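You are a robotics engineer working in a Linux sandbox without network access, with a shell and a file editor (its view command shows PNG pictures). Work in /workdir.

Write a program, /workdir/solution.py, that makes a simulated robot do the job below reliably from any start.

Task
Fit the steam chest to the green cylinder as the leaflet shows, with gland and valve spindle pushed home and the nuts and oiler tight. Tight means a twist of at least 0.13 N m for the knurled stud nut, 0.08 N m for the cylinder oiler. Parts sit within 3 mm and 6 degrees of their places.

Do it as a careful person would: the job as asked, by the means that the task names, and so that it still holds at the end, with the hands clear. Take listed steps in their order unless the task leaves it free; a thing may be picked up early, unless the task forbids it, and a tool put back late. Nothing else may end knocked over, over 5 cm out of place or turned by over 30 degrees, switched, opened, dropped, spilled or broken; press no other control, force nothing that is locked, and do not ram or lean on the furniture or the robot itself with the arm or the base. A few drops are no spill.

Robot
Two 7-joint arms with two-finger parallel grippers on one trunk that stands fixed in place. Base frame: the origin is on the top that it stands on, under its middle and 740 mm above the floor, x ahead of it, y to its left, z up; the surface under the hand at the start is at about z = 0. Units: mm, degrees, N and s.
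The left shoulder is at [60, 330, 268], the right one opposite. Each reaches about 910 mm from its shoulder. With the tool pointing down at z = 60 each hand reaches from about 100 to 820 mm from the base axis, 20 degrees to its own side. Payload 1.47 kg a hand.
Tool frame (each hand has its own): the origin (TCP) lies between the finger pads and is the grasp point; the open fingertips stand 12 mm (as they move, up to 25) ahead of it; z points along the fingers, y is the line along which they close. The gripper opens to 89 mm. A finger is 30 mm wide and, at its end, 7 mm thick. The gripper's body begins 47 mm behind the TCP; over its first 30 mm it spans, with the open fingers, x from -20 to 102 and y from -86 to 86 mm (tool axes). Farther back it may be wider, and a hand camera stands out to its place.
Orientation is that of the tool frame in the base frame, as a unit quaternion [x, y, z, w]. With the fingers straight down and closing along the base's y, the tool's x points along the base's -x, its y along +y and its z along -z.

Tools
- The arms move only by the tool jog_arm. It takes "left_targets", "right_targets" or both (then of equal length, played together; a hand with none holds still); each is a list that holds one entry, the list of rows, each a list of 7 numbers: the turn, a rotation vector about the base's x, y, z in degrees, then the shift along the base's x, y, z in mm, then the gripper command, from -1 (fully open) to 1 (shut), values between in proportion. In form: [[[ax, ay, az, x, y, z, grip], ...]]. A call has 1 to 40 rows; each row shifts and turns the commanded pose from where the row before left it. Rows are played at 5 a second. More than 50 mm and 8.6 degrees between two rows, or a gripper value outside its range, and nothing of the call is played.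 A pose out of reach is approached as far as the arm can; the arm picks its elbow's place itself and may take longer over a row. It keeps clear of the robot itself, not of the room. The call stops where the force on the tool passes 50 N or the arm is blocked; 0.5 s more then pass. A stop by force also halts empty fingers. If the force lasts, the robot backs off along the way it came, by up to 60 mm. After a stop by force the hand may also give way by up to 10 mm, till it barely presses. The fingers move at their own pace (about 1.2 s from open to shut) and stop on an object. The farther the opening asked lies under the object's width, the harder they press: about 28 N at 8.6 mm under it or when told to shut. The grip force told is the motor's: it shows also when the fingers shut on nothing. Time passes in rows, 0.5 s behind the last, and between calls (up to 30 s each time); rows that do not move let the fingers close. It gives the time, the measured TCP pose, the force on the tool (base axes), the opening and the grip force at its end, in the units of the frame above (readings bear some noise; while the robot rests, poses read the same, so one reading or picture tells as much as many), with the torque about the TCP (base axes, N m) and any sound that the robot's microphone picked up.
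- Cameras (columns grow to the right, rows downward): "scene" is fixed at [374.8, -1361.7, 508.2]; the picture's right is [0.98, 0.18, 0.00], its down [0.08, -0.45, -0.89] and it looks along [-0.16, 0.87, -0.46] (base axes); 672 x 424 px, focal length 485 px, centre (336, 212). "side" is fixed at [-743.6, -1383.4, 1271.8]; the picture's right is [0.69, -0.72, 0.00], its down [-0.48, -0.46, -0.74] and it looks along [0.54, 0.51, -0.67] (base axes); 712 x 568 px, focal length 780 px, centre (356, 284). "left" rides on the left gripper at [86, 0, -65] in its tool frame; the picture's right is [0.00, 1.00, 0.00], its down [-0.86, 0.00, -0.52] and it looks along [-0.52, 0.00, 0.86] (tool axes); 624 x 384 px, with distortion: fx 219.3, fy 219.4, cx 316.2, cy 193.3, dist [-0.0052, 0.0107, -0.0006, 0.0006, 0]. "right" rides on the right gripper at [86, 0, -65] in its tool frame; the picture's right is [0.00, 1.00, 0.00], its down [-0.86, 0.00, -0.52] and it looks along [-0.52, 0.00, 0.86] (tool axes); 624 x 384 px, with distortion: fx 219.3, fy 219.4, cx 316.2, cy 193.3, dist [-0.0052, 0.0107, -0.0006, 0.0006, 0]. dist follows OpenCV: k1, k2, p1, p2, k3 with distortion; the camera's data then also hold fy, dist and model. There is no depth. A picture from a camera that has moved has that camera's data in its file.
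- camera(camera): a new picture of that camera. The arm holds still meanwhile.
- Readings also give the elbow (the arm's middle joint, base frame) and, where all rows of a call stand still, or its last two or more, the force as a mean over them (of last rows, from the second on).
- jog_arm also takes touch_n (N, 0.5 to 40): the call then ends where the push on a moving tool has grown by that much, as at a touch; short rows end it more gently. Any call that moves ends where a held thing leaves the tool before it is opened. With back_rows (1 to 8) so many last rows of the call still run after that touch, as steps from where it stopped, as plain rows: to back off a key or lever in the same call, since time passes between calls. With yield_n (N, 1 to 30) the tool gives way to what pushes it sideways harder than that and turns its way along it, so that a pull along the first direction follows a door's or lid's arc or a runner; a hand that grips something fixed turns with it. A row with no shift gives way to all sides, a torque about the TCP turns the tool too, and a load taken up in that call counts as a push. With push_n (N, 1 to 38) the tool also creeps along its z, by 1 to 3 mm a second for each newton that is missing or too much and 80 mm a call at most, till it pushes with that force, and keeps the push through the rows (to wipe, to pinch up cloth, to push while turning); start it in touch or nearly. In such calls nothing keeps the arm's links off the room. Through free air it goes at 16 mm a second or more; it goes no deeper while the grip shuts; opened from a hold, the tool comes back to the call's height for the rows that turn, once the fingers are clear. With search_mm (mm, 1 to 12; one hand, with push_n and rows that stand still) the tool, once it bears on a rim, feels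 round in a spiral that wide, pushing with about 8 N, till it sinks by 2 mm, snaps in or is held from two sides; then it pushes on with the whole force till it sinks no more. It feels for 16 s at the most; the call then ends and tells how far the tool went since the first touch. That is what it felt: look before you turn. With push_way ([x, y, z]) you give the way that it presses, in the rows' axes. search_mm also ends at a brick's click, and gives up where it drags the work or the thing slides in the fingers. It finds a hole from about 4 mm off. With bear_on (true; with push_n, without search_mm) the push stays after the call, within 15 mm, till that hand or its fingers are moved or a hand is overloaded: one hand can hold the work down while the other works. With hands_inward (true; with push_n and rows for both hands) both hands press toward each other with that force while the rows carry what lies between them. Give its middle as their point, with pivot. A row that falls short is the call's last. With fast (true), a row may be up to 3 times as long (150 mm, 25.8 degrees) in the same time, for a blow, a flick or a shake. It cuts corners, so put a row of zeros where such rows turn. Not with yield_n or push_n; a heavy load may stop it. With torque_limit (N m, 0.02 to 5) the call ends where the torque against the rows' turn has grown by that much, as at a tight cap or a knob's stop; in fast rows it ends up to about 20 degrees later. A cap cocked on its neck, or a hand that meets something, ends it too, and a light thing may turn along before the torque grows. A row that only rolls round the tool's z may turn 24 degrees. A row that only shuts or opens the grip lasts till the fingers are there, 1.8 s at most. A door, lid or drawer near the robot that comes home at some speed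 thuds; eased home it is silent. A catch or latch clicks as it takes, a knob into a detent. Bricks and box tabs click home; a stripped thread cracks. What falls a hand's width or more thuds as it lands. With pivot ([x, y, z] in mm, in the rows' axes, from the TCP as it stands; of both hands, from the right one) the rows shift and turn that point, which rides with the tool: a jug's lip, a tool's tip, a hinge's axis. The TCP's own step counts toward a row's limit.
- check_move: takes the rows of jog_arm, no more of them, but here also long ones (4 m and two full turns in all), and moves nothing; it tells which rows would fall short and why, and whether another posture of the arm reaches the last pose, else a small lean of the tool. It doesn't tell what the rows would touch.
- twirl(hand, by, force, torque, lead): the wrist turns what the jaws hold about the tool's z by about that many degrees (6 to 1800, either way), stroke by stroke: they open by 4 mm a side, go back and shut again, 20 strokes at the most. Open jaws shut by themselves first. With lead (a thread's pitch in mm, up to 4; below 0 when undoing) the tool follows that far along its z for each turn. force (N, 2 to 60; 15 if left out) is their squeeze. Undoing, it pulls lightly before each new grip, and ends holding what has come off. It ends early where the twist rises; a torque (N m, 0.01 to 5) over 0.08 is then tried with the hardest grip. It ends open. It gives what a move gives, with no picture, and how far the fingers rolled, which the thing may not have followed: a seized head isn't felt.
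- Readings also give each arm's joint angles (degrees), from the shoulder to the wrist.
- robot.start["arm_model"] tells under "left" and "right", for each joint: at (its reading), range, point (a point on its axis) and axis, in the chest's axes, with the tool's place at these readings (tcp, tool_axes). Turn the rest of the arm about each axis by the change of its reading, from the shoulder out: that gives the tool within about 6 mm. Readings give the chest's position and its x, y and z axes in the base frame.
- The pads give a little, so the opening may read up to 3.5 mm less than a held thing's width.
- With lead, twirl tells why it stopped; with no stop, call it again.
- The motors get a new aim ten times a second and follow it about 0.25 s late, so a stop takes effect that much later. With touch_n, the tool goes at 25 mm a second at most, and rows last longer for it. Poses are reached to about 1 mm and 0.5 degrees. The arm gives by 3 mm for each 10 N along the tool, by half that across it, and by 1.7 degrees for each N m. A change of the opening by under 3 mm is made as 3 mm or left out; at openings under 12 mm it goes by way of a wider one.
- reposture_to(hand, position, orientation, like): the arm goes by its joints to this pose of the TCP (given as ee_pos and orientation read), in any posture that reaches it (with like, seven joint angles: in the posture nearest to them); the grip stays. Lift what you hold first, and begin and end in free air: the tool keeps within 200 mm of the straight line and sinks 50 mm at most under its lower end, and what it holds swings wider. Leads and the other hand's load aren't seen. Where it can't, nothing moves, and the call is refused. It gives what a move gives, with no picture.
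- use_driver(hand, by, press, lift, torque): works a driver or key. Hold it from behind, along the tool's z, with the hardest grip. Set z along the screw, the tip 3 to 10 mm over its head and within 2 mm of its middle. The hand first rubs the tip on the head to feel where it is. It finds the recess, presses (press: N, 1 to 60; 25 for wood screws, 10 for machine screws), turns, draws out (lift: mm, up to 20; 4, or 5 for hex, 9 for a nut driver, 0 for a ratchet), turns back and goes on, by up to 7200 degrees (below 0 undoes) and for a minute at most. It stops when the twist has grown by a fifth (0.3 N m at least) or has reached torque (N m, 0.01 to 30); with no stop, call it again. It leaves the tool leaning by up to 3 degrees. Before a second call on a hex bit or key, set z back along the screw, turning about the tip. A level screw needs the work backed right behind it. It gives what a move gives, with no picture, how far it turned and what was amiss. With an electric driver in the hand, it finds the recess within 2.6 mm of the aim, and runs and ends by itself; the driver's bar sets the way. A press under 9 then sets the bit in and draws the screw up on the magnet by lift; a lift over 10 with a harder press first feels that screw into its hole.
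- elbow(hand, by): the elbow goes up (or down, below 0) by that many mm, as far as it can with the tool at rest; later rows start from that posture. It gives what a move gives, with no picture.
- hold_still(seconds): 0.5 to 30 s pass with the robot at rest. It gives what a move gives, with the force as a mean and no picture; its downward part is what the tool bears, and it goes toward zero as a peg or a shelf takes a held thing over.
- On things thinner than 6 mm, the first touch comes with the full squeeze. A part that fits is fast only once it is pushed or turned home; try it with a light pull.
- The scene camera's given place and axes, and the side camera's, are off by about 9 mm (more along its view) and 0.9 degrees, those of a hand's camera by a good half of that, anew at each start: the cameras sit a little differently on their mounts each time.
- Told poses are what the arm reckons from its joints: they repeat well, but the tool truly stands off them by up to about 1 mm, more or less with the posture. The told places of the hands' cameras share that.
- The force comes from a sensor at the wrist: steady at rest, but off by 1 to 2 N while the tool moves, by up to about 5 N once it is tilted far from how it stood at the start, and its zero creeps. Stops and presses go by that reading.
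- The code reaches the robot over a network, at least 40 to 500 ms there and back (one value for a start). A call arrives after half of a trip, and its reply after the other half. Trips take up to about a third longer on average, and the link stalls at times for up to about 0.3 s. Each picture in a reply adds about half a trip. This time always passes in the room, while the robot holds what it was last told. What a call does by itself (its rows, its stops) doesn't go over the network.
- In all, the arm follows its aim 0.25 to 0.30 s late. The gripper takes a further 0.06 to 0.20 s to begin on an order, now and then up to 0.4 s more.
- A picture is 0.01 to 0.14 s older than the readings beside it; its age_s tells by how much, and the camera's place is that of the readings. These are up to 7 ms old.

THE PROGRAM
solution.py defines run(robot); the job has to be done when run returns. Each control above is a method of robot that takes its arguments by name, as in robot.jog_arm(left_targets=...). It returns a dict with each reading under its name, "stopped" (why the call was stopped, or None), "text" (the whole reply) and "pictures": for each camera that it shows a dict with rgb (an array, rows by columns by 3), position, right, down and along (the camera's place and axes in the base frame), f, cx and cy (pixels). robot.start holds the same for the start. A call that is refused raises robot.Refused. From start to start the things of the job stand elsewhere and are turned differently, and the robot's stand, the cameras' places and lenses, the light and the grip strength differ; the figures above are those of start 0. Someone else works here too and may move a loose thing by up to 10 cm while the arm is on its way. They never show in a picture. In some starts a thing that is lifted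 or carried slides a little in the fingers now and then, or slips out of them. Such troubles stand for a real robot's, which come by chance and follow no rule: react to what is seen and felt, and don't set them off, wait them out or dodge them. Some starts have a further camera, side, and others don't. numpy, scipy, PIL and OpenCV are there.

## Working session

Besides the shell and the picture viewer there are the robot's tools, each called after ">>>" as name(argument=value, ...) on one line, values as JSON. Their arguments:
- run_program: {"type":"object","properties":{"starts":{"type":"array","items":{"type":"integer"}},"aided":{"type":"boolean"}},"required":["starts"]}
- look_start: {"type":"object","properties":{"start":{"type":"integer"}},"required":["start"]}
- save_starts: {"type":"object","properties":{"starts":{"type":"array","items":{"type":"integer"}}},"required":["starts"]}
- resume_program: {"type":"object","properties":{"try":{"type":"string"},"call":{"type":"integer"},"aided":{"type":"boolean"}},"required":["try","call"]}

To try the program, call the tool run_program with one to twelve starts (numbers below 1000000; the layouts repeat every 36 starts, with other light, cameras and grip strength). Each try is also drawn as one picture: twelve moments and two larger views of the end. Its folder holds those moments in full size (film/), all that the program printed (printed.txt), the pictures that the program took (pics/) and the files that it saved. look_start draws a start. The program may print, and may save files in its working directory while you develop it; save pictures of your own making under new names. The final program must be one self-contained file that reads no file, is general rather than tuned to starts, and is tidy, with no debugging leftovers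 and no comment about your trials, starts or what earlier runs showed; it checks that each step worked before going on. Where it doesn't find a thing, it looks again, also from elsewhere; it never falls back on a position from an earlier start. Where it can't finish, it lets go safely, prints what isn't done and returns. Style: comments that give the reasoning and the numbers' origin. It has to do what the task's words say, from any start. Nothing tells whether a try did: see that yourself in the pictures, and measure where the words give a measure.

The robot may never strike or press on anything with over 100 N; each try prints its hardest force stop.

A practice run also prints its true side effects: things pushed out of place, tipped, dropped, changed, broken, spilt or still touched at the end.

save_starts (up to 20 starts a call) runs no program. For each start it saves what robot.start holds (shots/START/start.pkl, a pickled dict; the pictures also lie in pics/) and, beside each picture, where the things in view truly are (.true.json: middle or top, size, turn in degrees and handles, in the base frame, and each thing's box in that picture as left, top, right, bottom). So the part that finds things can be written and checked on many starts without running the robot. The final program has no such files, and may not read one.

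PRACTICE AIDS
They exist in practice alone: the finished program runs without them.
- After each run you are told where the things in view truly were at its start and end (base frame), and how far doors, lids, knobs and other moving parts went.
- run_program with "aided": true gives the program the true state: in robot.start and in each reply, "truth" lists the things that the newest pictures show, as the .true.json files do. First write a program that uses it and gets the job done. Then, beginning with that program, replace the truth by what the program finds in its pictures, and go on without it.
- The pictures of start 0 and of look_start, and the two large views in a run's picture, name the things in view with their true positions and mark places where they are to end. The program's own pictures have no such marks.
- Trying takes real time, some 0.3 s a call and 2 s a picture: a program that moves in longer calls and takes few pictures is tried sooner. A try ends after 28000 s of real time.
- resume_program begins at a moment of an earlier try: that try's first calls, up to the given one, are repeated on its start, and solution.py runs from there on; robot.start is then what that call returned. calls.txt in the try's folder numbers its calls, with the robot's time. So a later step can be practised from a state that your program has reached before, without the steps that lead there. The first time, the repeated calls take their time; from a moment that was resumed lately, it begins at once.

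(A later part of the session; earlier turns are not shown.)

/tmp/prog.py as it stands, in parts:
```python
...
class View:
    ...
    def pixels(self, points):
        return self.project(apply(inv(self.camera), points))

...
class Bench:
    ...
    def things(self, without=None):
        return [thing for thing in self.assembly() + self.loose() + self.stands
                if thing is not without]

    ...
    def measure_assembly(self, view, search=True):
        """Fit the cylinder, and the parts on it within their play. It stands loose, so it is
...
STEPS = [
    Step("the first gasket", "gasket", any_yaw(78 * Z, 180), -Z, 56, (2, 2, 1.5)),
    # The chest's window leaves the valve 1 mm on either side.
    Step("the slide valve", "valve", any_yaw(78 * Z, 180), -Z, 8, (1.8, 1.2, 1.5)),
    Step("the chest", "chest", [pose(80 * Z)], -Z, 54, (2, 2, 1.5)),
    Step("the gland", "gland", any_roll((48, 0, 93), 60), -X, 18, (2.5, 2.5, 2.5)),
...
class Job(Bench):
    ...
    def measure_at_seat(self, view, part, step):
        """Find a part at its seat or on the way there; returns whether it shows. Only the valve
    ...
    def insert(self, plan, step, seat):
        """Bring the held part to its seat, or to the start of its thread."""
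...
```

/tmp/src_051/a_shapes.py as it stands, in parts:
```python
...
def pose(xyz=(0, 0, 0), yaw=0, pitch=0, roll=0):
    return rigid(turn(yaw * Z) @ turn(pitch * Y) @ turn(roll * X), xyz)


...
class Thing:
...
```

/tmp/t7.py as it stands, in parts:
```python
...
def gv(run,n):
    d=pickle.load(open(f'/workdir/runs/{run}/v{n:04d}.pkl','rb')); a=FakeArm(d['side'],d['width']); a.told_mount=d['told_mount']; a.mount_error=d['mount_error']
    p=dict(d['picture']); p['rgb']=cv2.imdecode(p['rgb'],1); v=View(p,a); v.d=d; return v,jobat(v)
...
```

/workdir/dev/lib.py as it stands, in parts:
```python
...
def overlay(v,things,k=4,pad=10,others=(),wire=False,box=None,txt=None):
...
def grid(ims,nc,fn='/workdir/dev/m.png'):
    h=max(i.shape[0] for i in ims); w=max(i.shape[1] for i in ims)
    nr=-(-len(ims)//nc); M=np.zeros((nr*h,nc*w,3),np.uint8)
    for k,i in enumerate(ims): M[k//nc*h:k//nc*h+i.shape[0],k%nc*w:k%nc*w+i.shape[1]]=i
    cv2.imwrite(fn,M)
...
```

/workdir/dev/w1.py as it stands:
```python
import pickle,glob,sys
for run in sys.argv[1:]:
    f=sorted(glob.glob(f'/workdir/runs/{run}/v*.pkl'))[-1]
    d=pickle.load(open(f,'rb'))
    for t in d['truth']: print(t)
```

View /workdir/dev/m.png

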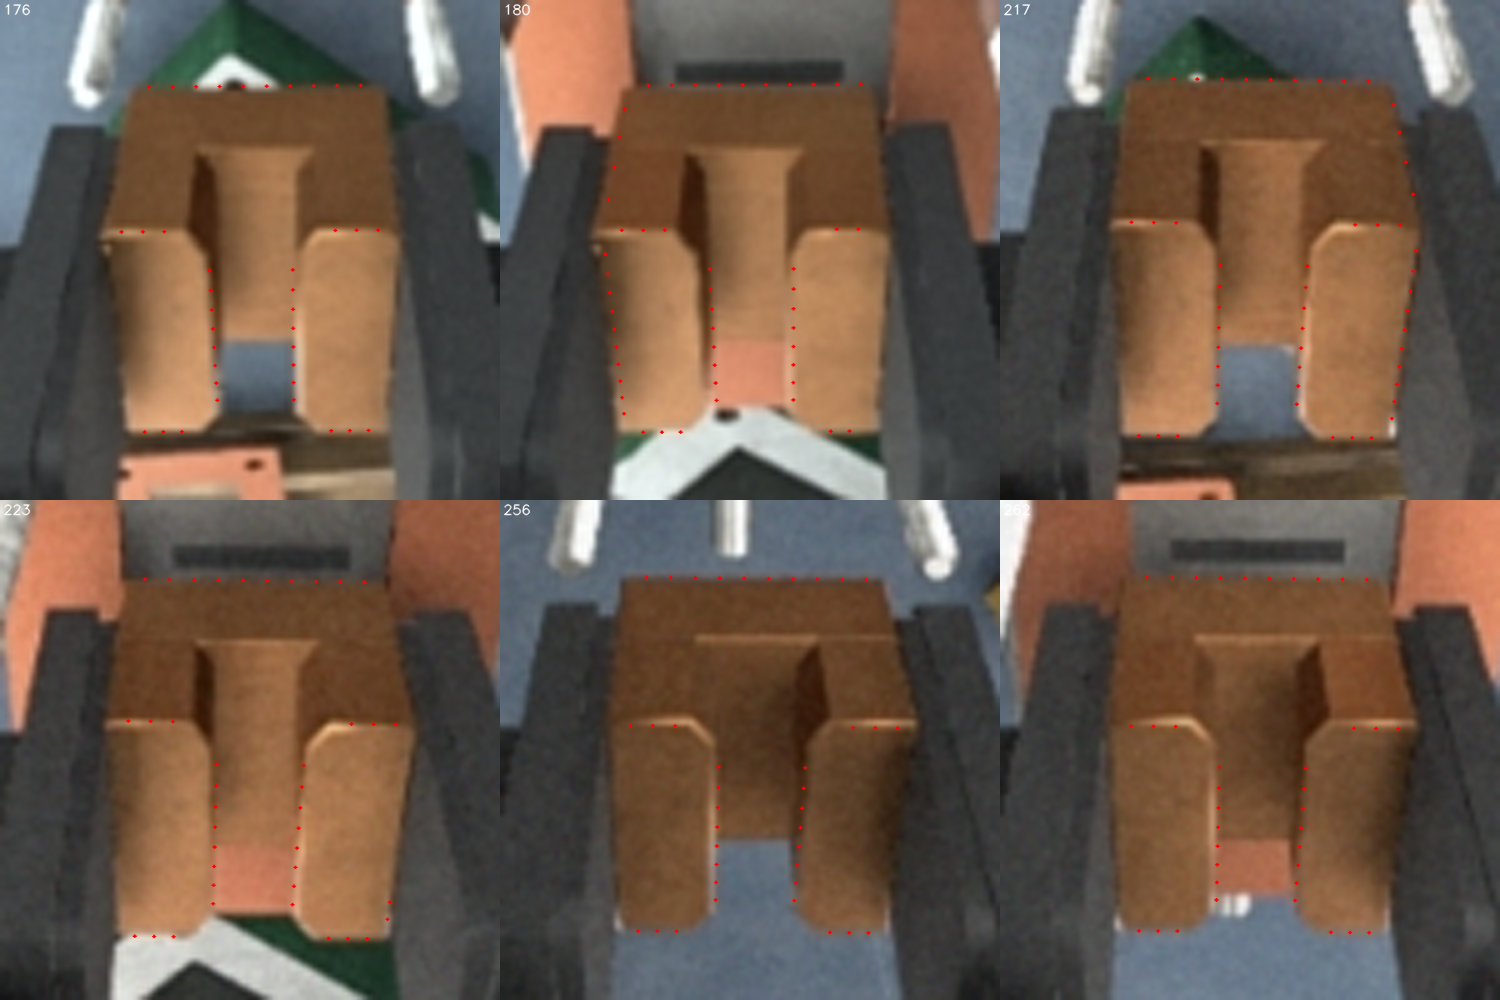

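```bash
cd /workdir; awk '/^266 /{f=1} f' runs/051_start19/log.txt | grep -v "every row is in reach" | sed 's/the force on the tool changed by as much as was asked.*/TOUCH/; s/jog_a //; s/, /,/g; s/  */ /g' | cut -c1-190 | sed -n 1,75p; grep -n "def valve_shape" -A22 src/a_shapes.py; grep -n "def hand_shape" -A36 src/a_shapes.py
```

```text
266 514s r 1 [295.6 -85.3 115.8 -89.8 1. -0.3] e [ 0.1 -0.9 0. ] F [0.2,0.0,-1.5] T [-0.01,0.04,-0.02] w 28.3 J7 -53.4 el 561 
267 515s r 1 [295.5 -85.4 115.7 -89.7 1.1 -0.3] e [ 0.5 -1.3 -0.1] F [0.2,0.1,-1.4] T [-0.03,0.05,-0.02] w 28.3 J7 -53.4 el 561 
268 517s r 9 {'touch_n': 3} [294.9 -85.1 110.3 -89.7 1.1 -0.3] e [-0.1 -1. 4.6] F [0.3,0.1,-1.3] T [-0.02,0.05,-0.02] w 28.3 J7 -53.0 el 562 stopped in row 7 (right hand): TOUCH
 # slide valve 2.7 [0.1 0. 0.1 0.01 0. 0. ]
269 523s r 24 {'push_n': 3,'push_way': [-0.0,-0.0,-1.0]} [295.6 -84.6 108.6 -90. 0.9 -0.1] e [ 0.7 0.5 -1.7] F [-0.6,0.3,0.7] T [-0.02,0.0,-0.01] w 28.3 J7 -52.5 el 562 
270 524s r 4 {'touch_n': 3} [295.5 -84.5 108.6 -90. 0.9 -0.1] e [0.6 0.6 4.7] F [0.5,0.3,0.0] T [0.01,0.05,-0.02] w 28.3 J7 -52.5 el 562 stopped in row 2 (right hand): TOUCH
 # slide valve 1.0 [0.3 0.2 1.4 0.04 0. 0. ]
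271 525s r 1 [294.3 -84.8 108.7 -90. 1. 0. ] e [-0.8 0.1 0.1] F [0.7,0.6,0.0] T [-0.01,0.04,-0.03] w 28.3 J7 -52.6 el 562 
272 526s r 1 [295. -85.2 108.6 -90. 0.9 -0.1] e [-0.7 -0.2 0. ] F [-0.1,0.2,0.2] T [0.02,0.05,-0.01] w 28.3 J7 -52.6 el 562 
273 528s r 1 [295.1 -85.2 108.5 -90. 0.9 -0.1] e [-0.6 -0.2 -0.1] F [0.3,0.2,0.0] T [-0.05,0.06,-0.02] w 40.0 J7 -52.6 el 562 
274 529s r 3 [295.4 -84.7 119. -90. 1. 0. ] e [-0.3 0.3 0.4] F [0.0,0.2,0.0] T [-0.04,0.02,-0.01] w 40.0 J7 -53.1 el 561 
275 530s r 3 [294.8 -84.7 154.2 -90. 1. 0. ] e [-1. 0.3 0.6] F [0.1,-0.3,-0.1] T [0.02,0.02,-0.02] w 40.0 J7 -54.3 el 557 
277 532s r 2 [ 293.7 -130.8 158. -89.7 0.1 -0.2] e [-1.1 0.3 0.1] F [0.1,0.2,-0.1] T [-0.04,0.03,-0.01] w 88.8 J7 -61.9 el 547 
278 camera right
 # assembly [294.31 -86.18 0.05 -89.74 -0.07 -0.12] 0.82 357
 # seated valve [ 2.22 -0.14 0.16] 0.19924693364040996 0.91 0.84
280 539s r 25 [ 294.5 -125.8 177.3 90.2 -0. -0.2] e [-0.2 0.2 -1.6] F [0.0,0.1,-0.1] T [-0.03,0.01,-0.02] w 88.8 J7 95.0 el 477 
281 camera right
 # assembly [294.21 -85.54 0.01 -89.84 0.01 -0.03] 0.74 332
 # seated valve [ 2.81 -0.21 0.08] 0.6194871104706869 0.95 0.87
 # SETBACK the valve is not in its place
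===== 2 the slide valve cpu 63 real 511
283 548s r 36 [ 254.4 -104.8 184.6 0.5 0. 0.3] e [0.1 0.9 0.6] F [0.1,0.2,0.0] T [-0.05,0.03,-0.01] w 88.8 J7 -135.0 el 543 
284 camera right
 # assembly [294.57 -85.94 -0.09 -89.65 -0.01 0.03] 0.8 324
286 557s r 36 [294.6 -86.5 163.7 89.4 -0.2 0.1] e [ 0.4 1.9 -0.2] F [0.2,0.0,0.1] T [-0.02,0.04,-0.01] w 41.7 J7 103.0 el 497 
287 camera right
 # assembly [294.11 -85.68 0.01 -89.79 -0. -0.05] 0.74 311
289 560s r 1 [294.5 -86.4 163.8 90. -0.2 0.1] e [ 0.3 2. -0.1] F [0.4,-0.2,0.2] T [0.01,0.07,-0.01] w 41.7 J7 102.4 el 498 
 # grasp valve (array([0.,1.,0.]),28) [294.15 -88.37 108.86 89.71 0. 0.07] 0.0
290 564s r 14 {'touch_n': 6} [294.3 -87.2 109.4 90. -0.2 0.1] e [0.2 1.2 0.5] F [0.4,0.0,0.1] T [-0.02,0.08,-0.01] w 41.7 J7 101.5 el 509 
291 565s r 1 [294.2 -87.2 109.5 90. -0.2 0.1] e [0. 0.9 0.5] F [0.3,-0.2,0.3] T [0.02,0.08,-0.01] w 28.3 J7 101.5 el 509 
292 566s r 2 [294.2 -87.4 115.1 90. -0.2 0.1] e [0. 0.7 0.1] F [0.2,-0.1,-1.2] T [0.0,0.05,-0.01] w 28.3 J7 101.6 el 507 
293 568s r 4 [294.3 -86.8 142.2 90. -0.1 0.1] e [0.1 1.3 1.2] F [0.2,0.0,-1.4] T [-0.01,0.04,-0.01] w 28.3 J7 102.4 el 503 
295 574s r 25 [ 294.6 -130.2 169.3 -90. 0. 0. ] e [-0.2 0.7 0.5] F [0.4,0.0,-1.1] T [-0.02,0.08,-0.01] w 28.3 J7 -60.8 el 545 
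296 camera right
 # assembly [294.28 -86.17 0.05 -89.78 -0.09 -0.07] 0.79 368
297 576s r 3 [294.8 -87.8 169.3 -89.5 0.6 0.2] e [-0.5 -0. 0.4] F [0.5,-0.2,-1.1] T [0.01,0.1,-0.01] w 28.3 J7 -54.7 el 555 
298 579s r 11 {'touch_n': 5} [294.8 -88.2 117.7 -89.7 0.6 0.2] e [-0.5 -0.4 0.9] F [0.2,0.0,-1.3] T [-0.01,0.05,0.0] w 28.3 J7 -53.1 el 561 
299 580s r 1 [295.2 -87. 117.5 -89.7 0.6 0.2] e [-0.4 0.6 0.5] F [0.2,-0.3,-1.3] T [0.03,0.05,0.0] w 28.3 J7 -53.0 el 561 
300 581s r 1 [295.1 -87.1 117.4 -89.7 0.6 0.2] e [-0.6 1.1 0.4] F [0.2,-0.1,-1.4] T [0.0,0.04,0.0] w 28.3 J7 -53.0 el 561 
301 582s r 1 [295.8 -88.6 117.9 -89.7 0.6 0.2] e [-0.1 0.1 0.9] F [0.2,0.0,-1.2] T [-0.01,0.06,-0.01] w 28.3 J7 -53.2 el 561 
302 camera right
 # assembly [294.63 -86.05 0. -89.85 -0.08 -0.08] 0.88 173
303 584s r 1 [295. -86.9 117.6 -89.5 1.1 0.1] e [-0.7 0.9 0.6] F [0.1,0.1,-1.4] T [-0.02,0.04,-0.01] w 28.3 J7 -52.5 el 562 
304 584s r 1 {'touch_n': 5} [295. -87.1 117.5 -89.6 1.1 0.1] e [-0.7 0.7 0.9] F [0.2,0.0,-1.4] T [-0.01,0.05,-0.01] w 28.3 J7 -52.5 el 562 
305 585s r 1 [296. -87.7 116.8 -89.6 1.1 -0. ] e [-0.2 0.5 0. ] F [0.3,0.1,-1.5] T [-0.03,0.07,-0.01] w 28.3 J7 -52.6 el 562 
306 588s r 9 {'touch_n': 3} [295.9 -87.6 111.8 -89.6 1.1 0.1] e [-0.3 0.6 5.2] F [0.2,0.1,0.4] T [-0.04,0.07,-0.01] w 28.3 J7 -52.4 el 562 stopped in row 8 (right hand): TOUCH
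 # slide valve 3.2 [-0.1 0. 1.9 -0.01 0. 0. ]
307 593s r 24 {'push_n': 3,'push_way': [-0.0,-0.0,-1.0]} [296. -87.3 109.8 -89.4 0.9 0.1] e [ 0.1 0.3 -2. ] F [0.2,-0.5,2.3] T [0.01,0.18,0.0] w 28.3 J7 -52.5 el 562 
308 595s r 5 {'touch_n': 3} [296. -87.2 109.8 -89.5 0.9 0.1] e [0.1 0.4 5.2] F [0.6,0.0,0.2] T [0.02,0.1,-0.02] w 28.3 J7 -52.3 el 562 stopped in row 3 (right hand): TOUCH
 # slide valve 1.2 [ 0.3 -0.1 1.7 0.05 0.03 -0.01]
309 596s r 1 [295.4 -88.1 109.9 -89.5 0.9 0.1] e [-0.4 -0.4 0.1] F [0.4,0.5,0.0] T [0.0,0.1,-0.02] w 28.3 J7 -52.4 el 562 
310 597s r 1 [295.4 -88.1 109.9 -89.5 0.9 0.1] e [-0.6 -0.7 0.1] F [0.6,0.1,0.0] T [0.03,0.11,-0.02] w 28.3 J7 -52.4 el 562 
311 598s r 1 [296.6 -87.7 109.9 -89.5 1. -0. ] e [ 0.3 -0.6 0.1] F [-0.4,-0.2,0.4] T [-0.01,0.11,-0.01] w 28.3 J7 -52.4 el 563 
312 599s r 1 [296.6 -87.7 109.9 -89.5 1.1 0.1] e [ 0.3 -0.6 0.1] F [0.4,0.2,0.0] T [-0.04,0.08,-0.01] w 40.0 J7 -52.4 el 563 
313 600s r 3 [296.8 -87.6 120.2 -89.5 0.9 0.1] e [ 0.5 -0.5 0.4] F [0.5,-0.1,-0.1] T [0.01,0.1,-0.02] w 40.0 J7 -52.9 el 562 
314 602s r 3 [295.7 -87.5 154.6 -89.5 0.9 0.1] e [-0.5 -0.4 -0.2] F [-0.1,-0.1,-0.1] T [0.0,0.01,-0.01] w 40.0 J7 -53.9 el 557 
316 604s r 2 [ 295.4 -131.3 158. -89.7 -0.1 -0.1] e [ 0.1 -0.2 0. ] F [0.4,0.0,-0.4] T [0.0,0.09,-0.01] w 88.5 J7 -60.8 el 548 
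317 camera right
 # assembly [294.71 -86.1 0. -89.76 -0.12 0.07] 0.76 342
 # seated valve [2.16 1.2 0.1 ] 0.4702497811732909 0.89 0.85
319 611s r 25 [ 295.7 -126.5 180. 89.7 0. 0. ] e [ 0.5 -0.3 1.1] F [0.3,0.2,0.1] T [-0.04,0.07,-0.02] w 88.5 J7 97.4 el 487 
320 camera right
 # assembly [294.4 -85.75 0.07 -89.77 -0.01 -0. ] 0.73 325
 # seated valve [2.4 1.42 0.03] 0.08663991850435006 0.95 0.88
 # SETBACK the valve is not in its place
322 616s r 20 [ 159.9 -690.2 300.1 120. -0.2 -0.1] e [-0.1 -0.2 0.1] F [0.4,-0.3,0.0] T [0.04,0.08,-0.02] w 88.5 J7 -6.2 el 557 
273:def valve_shape():
274-    s = Shape()
275-    s.box("bronze", (-15, 15), (-14, 14), (0, 11))
276-    for side in (-1, 1):
277-        s.box("bronze", (-15, 15), (4 * side, 14 * side), (11, 22))
278-        x, y, low, high = 14.8, 13.8 * side, 0.2, 21.8      # its bevels draw the outline in
279-        s.line((-13, y, high), (13, y, high))
280-        s.line((-11, 4 * side, high), (11, 4 * side, high))
281-        s.line((x * side, -13, low), (x * side, 13, low))
282-        s.line((-13, y, low), (13, y, low))
283-        for end in (-x, x):
284-            s.line((end, 7 * side, high), (end, 13 * side, high), 2)
285-            s.line((end, y, 2), (end, y, 20), 4)
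286-    return s
287-
288-
289-def chest_shape():
290-    s = Shape()
291-    s.frame("green", PLATE, (32, 15), (0, 25))
292-    s.frame("steel", PLATE, (32, 15), (25, 26))
293-    plate_edges(s, 26)
294-    s.rectangle((0, 0, 26), 32, 15)
295-    s.repeat_edges_underneath()
390:def hand_shape(opening, whole=True):
391-    """The hand in its tool frame; unless whole, only what its own camera can see of it."""
392-    s = Shape()
393-    half, tip = opening / 2, tip_reach(opening)
394-    knuckle = (half + 55 - 0.14 * opening, -35 - 0.37 * opening)
395-    link = [(half, tip - 42), (half + 17, tip - 42), knuckle, (50, -95), (half / 2, -50)]
396-    for side in (-1, 1):
397-        s.box(None, (-15, 15), (side * half, side * (half + 7)), (tip - 42, tip))
398-        s.box(None, (-12, 12), (side * (half + 7), side * (half + 14)), (tip - 42, tip - 8))
399-        s.solid(None, [(x, side * y, z) for x in (-15, 15) for y, z in link])
400-    s.solid(None, [(side * x, y, z) for side in (-1, 1) for y in (-52, 52)
401-                   for x, z in ((21, -47), (30, -77), (40, -170))])
402-    if whole:
403-        s.box(None, (74, 108), (-24, 24), (-100, -60))      # the camera
404-        s.box(None, (-63, -35), (-20, 20), (-122, -82))     # a box opposite it
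405-        s.lathe(None, ORIGIN, Z, [(-200, 50), (-170, 46)], sides=8, outlined=False)
406-        # The forearm ends 76 mm beside the tool's axis, on a side that the robot chooses.
407-        s.lathe(None, ORIGIN, Z, [(-295, 100), (-247, 125), (-200, 100)], outlined=False)
408-    return s
409-
410-
411-class Thing:
412-    def __init__(self, kind, at, shape=None):
413-        self.kind, self.pose = kind, at
414-        self.shape = shape or SHAPES[kind]
415-        self.score = 0.0        # how well it matched the pictures in which it was found
416-        self.lost = False       # then the pose only tells where it was last known to be
417-        self.stand = None       # the wood on which it was laid out, until it is taken off
418-        self.failed_grips = []  # an arm and a tool pose each
419-        self.step = None        # once it is fitted: the step of the leaflet
420-
421-    @property
422-    def centre(self):
423-        return apply(self.pose, self.shape.middle)
424-
425-    def at(self, other_pose):
426-        return Thing(self.kind, other_pose, self.shape)
```

```bash
cd /workdir; grep "=====\|SETBACK\|# " runs/051_start4/log.txt | cut -c1-190 | awk '/===== 3/{f=1} f'; ls runs/051_start4 | head -50 | tr '\n' ' '; python dev/w1.py 051_start4 | head -14; cat runs/051_start4/printed.txt; grep -h "seated valve" runs/04[4-9]*/log.txt runs/05*/log.txt | cut -c1-60 | head -70
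```

```text
===== 3 the chest cpu 61 real 355
   # grasp chest (array([0., 1., 0.]), 58)  [ 439.76 -135.41   28.73  102.53    0.      0.  ] 0.0
   # DROP chest 12 [ 355.32 -192.34  143.46 -158.44    0.07    0.25]
   # SETBACK dropped on purpose
===== 3 the chest cpu 62 real 368
   # assembly [ 296.71 -183.89    0.06  -90.12   -0.02   -0.06] 0.69 373
   # make_out chest (array([349.57, -96.04,   5.26, 148.67,   0.17,  10.58]), array([1.  , 0.54, 0.  ]), True)
   # make_out chest None
   # SETBACK the chest is not where it was
===== 3 the chest cpu 82 real 428
   # assembly [ 296.88 -184.25   -0.21  -90.11   -0.     -0.02] 0.78 384
   # seated valve [-0.89 -0.8   0.04] 0.9628507688728194 0.88 0.86
   # grasp chest (array([0., 1., 0.]), 58)  [ 371.97 -104.47   31.06  148.5    20.      0.  ] 0.0
   # SETBACK the fingers did not get hold of the chest
===== 3 the chest cpu 92 real 467
   # make_out chest None
   # make_out chest None
   # SETBACK the chest is not where it was
===== 3 the chest cpu 113 real 534
   # assembly [ 296.94 -184.25   -0.06  -90.13    0.01   -0.06] 0.78 371
   # seated valve [-0.9  -0.7   0.03] 1.4664862915119583 0.86 0.86
   # grasp chest (array([0., 1., 0.]), 58)  [ 371.49 -101.85   30.13  149.4    20.      0.  ] 0.0
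   # SETBACK the fingers did not get hold of the chest
calls.txt film film.png log.txt pics printed.txt s01_56.pkl s02_100.pkl s02_113.pkl s03_185.pkl s03_196.pkl s03_233.pkl s03_252.pkl s03_292.pkl solution.py v0005.pkl v0008.pkl v0013.pkl v0016.pkl v0019.pkl v0022.pkl v0025.pkl v0028.pkl v0031.pkl v0036.pkl v0039.pkl v0042.pkl v0045.pkl v0048.pkl v0059.pkl v0062.pkl v0065.pkl v0068.pkl v0071.pkl v0074.pkl v0077.pkl v0080.pkl v0090.pkl v0100.pkl v0105.pkl v0116.pkl v0119.pkl v0122.pkl v0125.pkl v0128.pkl v0131.pkl v0134.pkl v0137.pkl v0146.pkl v0154.pkl {'name': 'copper gasket', 'centre': [151.0, 141.0, 21.0], 'size': [96.0, 58.0, 2.0], 'yaw': -111.0, 'tilt': 0, 'foot_top_z': [20.0, 22.0]}
{'name': 'steam chest', 'centre': [350.0, -93.0, 18.0], 'size': [96.0, 58.0, 26.0], 'yaw': 150.0, 'tilt': 170, 'foot_top_z': [0.0, 36.0]}
{'name': 'slide valve', 'centre': [294.0, -184.0, 90.0], 'size': [30.0, 28.0, 22.0], 'yaw': 90.0, 'tilt': 4, 'foot_top_z': [78.0, 102.0]}
{'name': 'brass gland', 'centre': [279.0, -77.0, 10.0], 'size': [26.0, 23.0, 20.0], 'yaw': 149.0, 'tilt': 0, 'foot_top_z': [0.0, 20.0]}
{'name': 'valve spindle', 'centre': [178.0, -352.0, 25.0], 'size': [128.0, 15.0, 15.0], 'yaw': -70.0, 'tilt': 15, 'foot_top_z': [16.0, 34.0]}
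{'name': 'copper gasket', 'centre': [295.0, -186.0, 79.0], 'size': [96.0, 58.0, 2.0], 'yaw': 90.0, 'tilt': 0, 'foot_top_z': [78.0, 80.0]}
{'name': 'chest cover', 'centre': [418.0, -303.0, 13.0], 'size': [96.0, 58.0, 26.0], 'yaw': -67.0, 'tilt': 0, 'foot_top_z': [0.0, 26.0]}
{'name': 'cylinder oiler', 'centre': [189.0, -238.0, 12.0], 'size': [26.0, 26.0, 38.0], 'yaw': 45.0, 'tilt': 86, 'foot_top_z': [-2.0, 27.0]}
{'name': 'knurled stud nut', 'centre': [207.0, -118.0, 6.0], 'size': [18.0, 18.0, 12.0], 'yaw': 31.0, 'tilt': 0, 'foot_top_z': [0.0, 12.0]}
{'name': 'knurled stud nut', 'centre': [324.0, -470.0, 6.0], 'size': [18.0, 18.0, 12.0], 'yaw': -73.0, 'tilt': 0, 'foot_top_z': [0.0, 12.0]}
{'name': 'knurled stud nut', 'centre': [289.0, -425.0, 6.0], 'size': [18.0, 18.0, 12.0], 'yaw': -33.0, 'tilt': 0, 'foot_top_z': [0.0, 12.0]}
{'name': 'knurled stud nut', 'centre': [394.0, -419.0, 6.0], 'size': [18.0, 18.0, 12.0], 'yaw': -115.0, 'tilt': 0, 'foot_top_z': [0.0, 12.0]}
{'name': 'green cylinder', 'centre': [296.0, -204.0, 65.0], 'size': [162.0, 100.0, 130.0], 'yaw': -90.0, 'tilt': 0, 'foot_top_z': [0.0, 130.0]}
{'name': 'leaflet', 'centre': [601.0, -168.0, 133.0], 'size': [420.0, 193.0, 265.0], 'yaw': -91.0, 'tilt': 0, 'foot_top_z': [0.0, 265.0]}
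Setback with the first gasket: dropped on purpose.
Setback with the slide valve: dropped on purpose.
Setback with the chest: dropped on purpose.
Setback with the chest: the chest is not where it was.
Setback with the chest: the fingers did not get hold of the chest.
Setback with the chest: the chest is not where it was.
Setback with the chest: the fingers did not get hold of the chest.
Not fitted: the chest, the gland, the valve spindle, the second gasket, the cover, nut 1, nut 2, the oiler.
691 s; real 637 cpu 141
   # seated valve [-1.24 -0.84 -0.25] [ 0.28 -0.19  0.91] 0.
   # seated valve [-1.31  0.41 -0.14] [ 0.21 -0.08  0.88] 0.
   # seated valve [0.04 0.   0.14] [-0.88 -0.39  0.81] 0.95 
   # seated valve [0.37 0.87 0.34] [0.54 0.   0.54] 0.63 0.8
   # seated valve [-1.33  0.24  0.44] [-0.17 -0.4   0.  ] 0.
   # seated valve [-1.14 -0.26  0.22] [ 0.11 -0.19 -0.4 ] 0.
   # seated valve [-0.41  1.64 -0.08] [ 1.15  0.08 -0.37] 0.
   # seated valve [0.05 0.11 1.36] [-2.57 -0.31 -0.44] 1.0 0
   # seated valve [-0.08 -0.45  0.83] [-2.46  0.05 -0.44] 0.
   # seated valve [-0.49  1.59 -0.71] [ 0.18 -0.58 -0.52] 0.
   # seated valve [ 1.03 -0.26 -0.36] [-0.48 -0.14 -0.42] 0.
   # seated valve [-0.21 -0.73  0.01] [ 0.66 -0.97 -0.2 ] 0.
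   # seated valve [ 3.02 -0.24 -0.03] 0.25035463892208226 1.
   # seated valve [ 3.4  -0.78 -0.04] 0.5735635314991926 0.8
   # seated valve [-0.85  1.76  0.1 ] 0.30504775672037604 0.
   # seated valve [-0.93  1.67  0.05] 1.9400535089015656 0.8
   # seated valve [-0.58  0.4  -0.07] 0.31963712860312216 0.
   # seated valve [-0.4   0.16 -0.01] 0.634948937722659 0.93
   # seated valve [-0.59 -0.28 -0.01] 0.4835615826559855 0.9
   # seated valve [-0.98 -0.54  0.  ] 0.3744271216847408 0.9
   # seated valve [-5.97  0.68 -0.02] 0.2764333720787465 1.0
   # seated valve [-5.81  0.59 -0.  ] 0.9349044191213481 0.9
   # seated valve [-5.4   0.92 -0.  ] 0.3749272834374227 1.0
   # seated valve [-5.52  0.87  0.01] 0.3584796929986311 0.9
   # seated valve [ 0.04 -0.44 -0.04] 0.8458689371448661 0.8
   # seated valve [-0.22  0.39 -0.04] 0.11217339234713938 1.
   # seated valve [-0.23  0.27 -0.09] 0.13440757953344667 1.
   # seated valve [-0.18  0.37 -0.1 ] 0.05857839803824107 1.
   # seated valve [-0.07  0.3  -0.09] 0.03331605972103096 1.
   # seated valve [-0.06  0.42 -0.09] 0.13818415475283757 1.
   # seated valve [-0.05  0.45 -0.05] 0.25464568351546923 1.
   # seated valve [-0.06  0.29 -0.09] 0.16393490089766952 1.
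   # seated valve [-0.11  0.46 -0.01] 0.09886212248549882 1.
   # seated valve [-0.89 -0.63 -0.02] 1.091344367063558 0.91
   # seated valve [-0.54 -0.81 -0.06] 0.27277871707399654 0.
   # seated valve [-0.43 -0.62  0.  ] 1.1583373256470473 0.8
   # seated valve [-0.3  -0.47 -0.02] 0.44963864999649195 0.
   # seated valve [-0.26 -0.49  0.02] 0.5197675772956623 0.8
   # seated valve [-0.71 -0.67  0.  ] 0.6204649654701341 0.8
   # seated valve [-0.26 -0.58  0.02] 0.36216390943177323 0.
   # seated valve [-0.44 -0.7  -0.01] 0.6989454958817706 0.8
   # seated valve [-0.34 -0.48  0.  ] 0.594017206850565 0.87
   # seated valve [-0.26 -0.5  -0.03] 0.4029732766208708 0.9
   # seated valve [-0.78 -0.55 -0.02] 1.2789195297818854 0.8
   # seated valve [ 0.19 -0.37  0.01] 0.8378641824966547 0.7
   # seated valve [ 1.37  0.13 -0.01] 0.9938412766823455 0.9
   # seated valve [1.34 0.07 0.01] 0.11887248703722231 0.89 
   # seated valve [-1.55  1.07  0.  ] 0.6220660421307538 0.9
   # seated valve [-1.31  0.64 -0.05] 0.08788904236784856 0.
   # seated valve [-0.02  0.47 -0.1 ] 0.5128944827278192 0.9
   # seated valve [ 1.96  1.1  -0.13] 0.1885711356797918 0.9
   # seated valve [ 1.88  1.56 -0.  ] 0.15733934935087565 1.
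   # seated valve [-1.    0.02 -0.05] 0.4436268108655764 0.9
   # seated valve [-0.99  0.34  0.  ] 0.2130298094220981 1.0
   # seated valve [ 1.19  0.76 -0.09] 0.14423879848858137 0.
   # seated valve [-0.96 -0.99  0.02] 0.2621302497897411 1.0
   # seated valve [-0.33 -1.13  0.04] 0.8991789269912992 0.8
   # seated valve [-2.55  0.96  0.07] 0.16465959199942418 0.
   # seated valve [-1.86  1.07  0.06] 1.0919453856047479 0.9
   # seated valve [-1.24  0.81  0.  ] 0.15164098423143096 0.
   # seated valve [-0.72  1.02  0.  ] 1.044110976097282 0.93
   # seated valve [-0.66  1.23  0.01] 0.9533305182744898 0.9
   # seated valve [ 3.05  1.12 -0.01] 0.6094276138952502 0.8
   # seated valve [3.41 1.2  0.06] 0.39214986313929834 0.89 
   # seated valve [-3.2  -0.63  0.01] 0.5237632163315349 0.8
   # seated valve [-2.08 -0.76  0.08] 0.5956711514446642 0.9
   # seated valve [1.6  1.21 0.13] 0.05300438944056148 0.88 
   # seated valve [1.66 1.26 0.01] 0.2948434310495304 0.88 0
   # seated valve [-3.6  -0.39  0.04] 0.24992256964582396 0.
   # seated valve [-2.67 -0.08  0.03] 0.19142745596654503 0.
```

```bash
cd /workdir; grep -n "=====\|SETBACK\|# \|camera" runs/051_start4/log.txt | cut -c1-150 | awk '/===== 2/{f=1} f' | tail -75; cat runs/051_start4/printed.txt | wc -l; ls runs/051_start4/film
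```

```text
190:   # assembly [ 296.2  -184.15    0.02  -89.87   -0.03    0.05] 0.76 358
196:169 camera right
197:   # assembly [ 296.51 -183.67    0.47  -89.91   -0.02    0.06] 0.88 218
202:   # slide valve 1.4 [ 0.   -0.3   1.7   0.01  0.03 -0.03]
211:182 camera right
212:   # assembly [ 296.26 -183.97    0.11  -89.89    0.04    0.05] 0.75 303
213:   # seated valve [-0.58 -2.02  0.18] 0.20660488177908554 0.77 0.9
216:185 camera right
217:   # assembly [ 297.27 -184.09   -0.13  -90.24    0.02   -0.06] 0.78 324
218:   # seated valve [-0.84 -0.82  0.08] 1.5683363843106564 0.88 0.85
219:===== 3 the chest cpu 61 real 355
222:188 camera right
225:   # grasp chest (array([0., 1., 0.]), 58)  [ 439.76 -135.41   28.73  102.53    0.      0.  ] 0.0
232:   # DROP chest 12 [ 355.32 -192.34  143.46 -158.44    0.07    0.25]
233:   # SETBACK dropped on purpose
234:===== 3 the chest cpu 62 real 368
237:199 camera right
238:   # assembly [ 296.71 -183.89    0.06  -90.12   -0.02   -0.06] 0.69 373
241:202 camera right
244:205 camera right
245:   # make_out chest (array([349.57, -96.04,   5.26, 148.67,   0.17,  10.58]), array([1.  , 0.54, 0.  ]), True)
248:208 camera right
251:211 camera right
254:214 camera right
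255:   # make_out chest None
260:219 camera left
263:222 camera left
268:227 camera right
271:230 camera right
274:233 camera right
275:   # SETBACK the chest is not where it was
276:===== 3 the chest cpu 82 real 428
279:236 camera right
280:   # assembly [ 296.88 -184.25   -0.21  -90.11   -0.     -0.02] 0.78 384
281:   # seated valve [-0.89 -0.8   0.04] 0.9628507688728194 0.88 0.86
284:239 camera right
287:242 camera right
290:245 camera right
293:248 camera right
296:   # grasp chest (array([0., 1., 0.]), 58)  [ 371.97 -104.47   31.06  148.5    20.      0.  ] 0.0
299:   # SETBACK the fingers did not get hold of the chest
300:===== 3 the chest cpu 92 real 467
306:258 camera right
309:261 camera right
312:264 camera right
313:   # make_out chest None
316:267 camera right
319:270 camera right
322:273 camera right
323:   # make_out chest None
328:278 camera left
331:281 camera left
336:286 camera right
339:289 camera right
342:292 camera right
343:   # SETBACK the chest is not where it was
344:===== 3 the chest cpu 113 real 534
347:295 camera right
348:   # assembly [ 296.94 -184.25   -0.06  -90.13    0.01   -0.06] 0.78 371
349:   # seated valve [-0.9  -0.7   0.03] 1.4664862915119583 0.86 0.86
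352:298 camera right
355:301 camera right
358:304 camera right
361:307 camera right
364:310 camera right
367:313 camera right
370:316 camera right
373:319 camera right
376:322 camera right
379:325 camera right
382:328 camera right
385:331 camera right
388:334 camera right
391:   # grasp chest (array([0., 1., 0.]), 58)  [ 371.49 -101.85   30.13  149.4    20.      0.  ] 0.0
394:   # SETBACK the fingers did not get hold of the chest
9
00_0s.png
01_31s.png
02_60s.png
03_101s.png
04_129s.png
05_173s.png
06_233s.png
07_302s.png
08_374s.png
09_468s.png
10_581s.png
11_691s.png
```

```bash
cd /workdir; cat > /tmp/t8.py <<'E'
import sys; sys.path.insert(0,'/tmp')
from t7 import *
ims=[]
for n in (182,185,236,295):
    v,j=gv('051_start4',n); a=v.arm; g=[t for t in j.parts+j.fitted if t.kind=='valve'][0]
    j.measure_assembly(v); j.measure_at_seat(v,g,STEPS[1])
    c=v.pixels(g.centre).astype(int); box=np.clip(np.r_[c-40,c+40],0,np.r_[v.size,v.size]); ims.append(overlay(v,[g],k=5,box=box,others=j.things(),txt=str(n)))
for n in (199,202,208,211):
    v,j=gv('051_start4',n); g=Thing('chest',pose((349.57,-96.04,5.26),148.67,.17,10.58))
    c=v.pixels(g.centre).astype(int); box=np.clip(np.r_[c-80,c+80],0,np.r_[v.size,v.size]); ims.append(overlay(v,[g],k=2.5,box=box,others=j.things(),txt=str(n)))
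grid(ims,4)
E
python /tmp/t8.py; grep -n "def gasket_shape" -B12 -A12 src/a_shapes.py;  grep -n "def chest_shape" -A12 src/a_shapes.py
```

```text
  # assembly [ 296.26 -183.97    0.11  -89.89    0.04    0.05] 0.75 303
  # seated valve [-0.58 -2.02  0.18] 0.20660488177908554 0.77 0.9
  # assembly [ 297.27 -184.09   -0.13  -90.24    0.02   -0.06] 0.78 324
  # seated valve [-0.84 -0.82  0.08] 1.5683363843106564 0.88 0.85
  # assembly [ 296.88 -184.25   -0.21  -90.11   -0.     -0.02] 0.78 384
  # seated valve [-0.89 -0.8   0.04] 0.9628507688728194 0.88 0.86
  # assembly [ 296.94 -184.25   -0.06  -90.13    0.01   -0.06] 0.78 371
  # seated valve [-0.9  -0.7   0.03] 1.4664862915119583 0.86 0.86
252-    for stud in STUDS:
253-        s.lathe(None, stud, Z, [(78, 2.45), (STUD_TOP - 2, 2.5)], sides=8)
254-        s.circle(stud + STUD_TOP * Z, Z, 1.5)
255-    return s
256-
257-
258-def plate_edges(s, z):
259-    s.rectangle((0, 0, z), *PLATE, corner=5)
260-    for stud in STUDS:
261-        s.circle(stud + z * Z, -Z, 3.2, 12)
262-
263-
264:def gasket_shape():
265-    s = Shape()
266-    s.frame("copper", PLATE, (32, 15), (0, 2))
267-    plate_edges(s, 2)
268-    s.rectangle((0, 0, 2), 32.1, 15.15, sense=-1)
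269-    s.thickness = 2
270-    return s
271-
272-
273-def valve_shape():
274-    s = Shape()
275-    s.box("bronze", (-15, 15), (-14, 14), (0, 11))
276-    for side in (-1, 1):
289:def chest_shape():
290-    s = Shape()
291-    s.frame("green", PLATE, (32, 15), (0, 25))
292-    s.frame("steel", PLATE, (32, 15), (25, 26))
293-    plate_edges(s, 26)
294-    s.rectangle((0, 0, 26), 32, 15)
295-    s.repeat_edges_underneath()
296-    return s
297-
298-
299-def gland_shape():
300-    """The origin is on the axis, at the shoulder between the spigot and the hexagon."""
301-    s = Shape()
```

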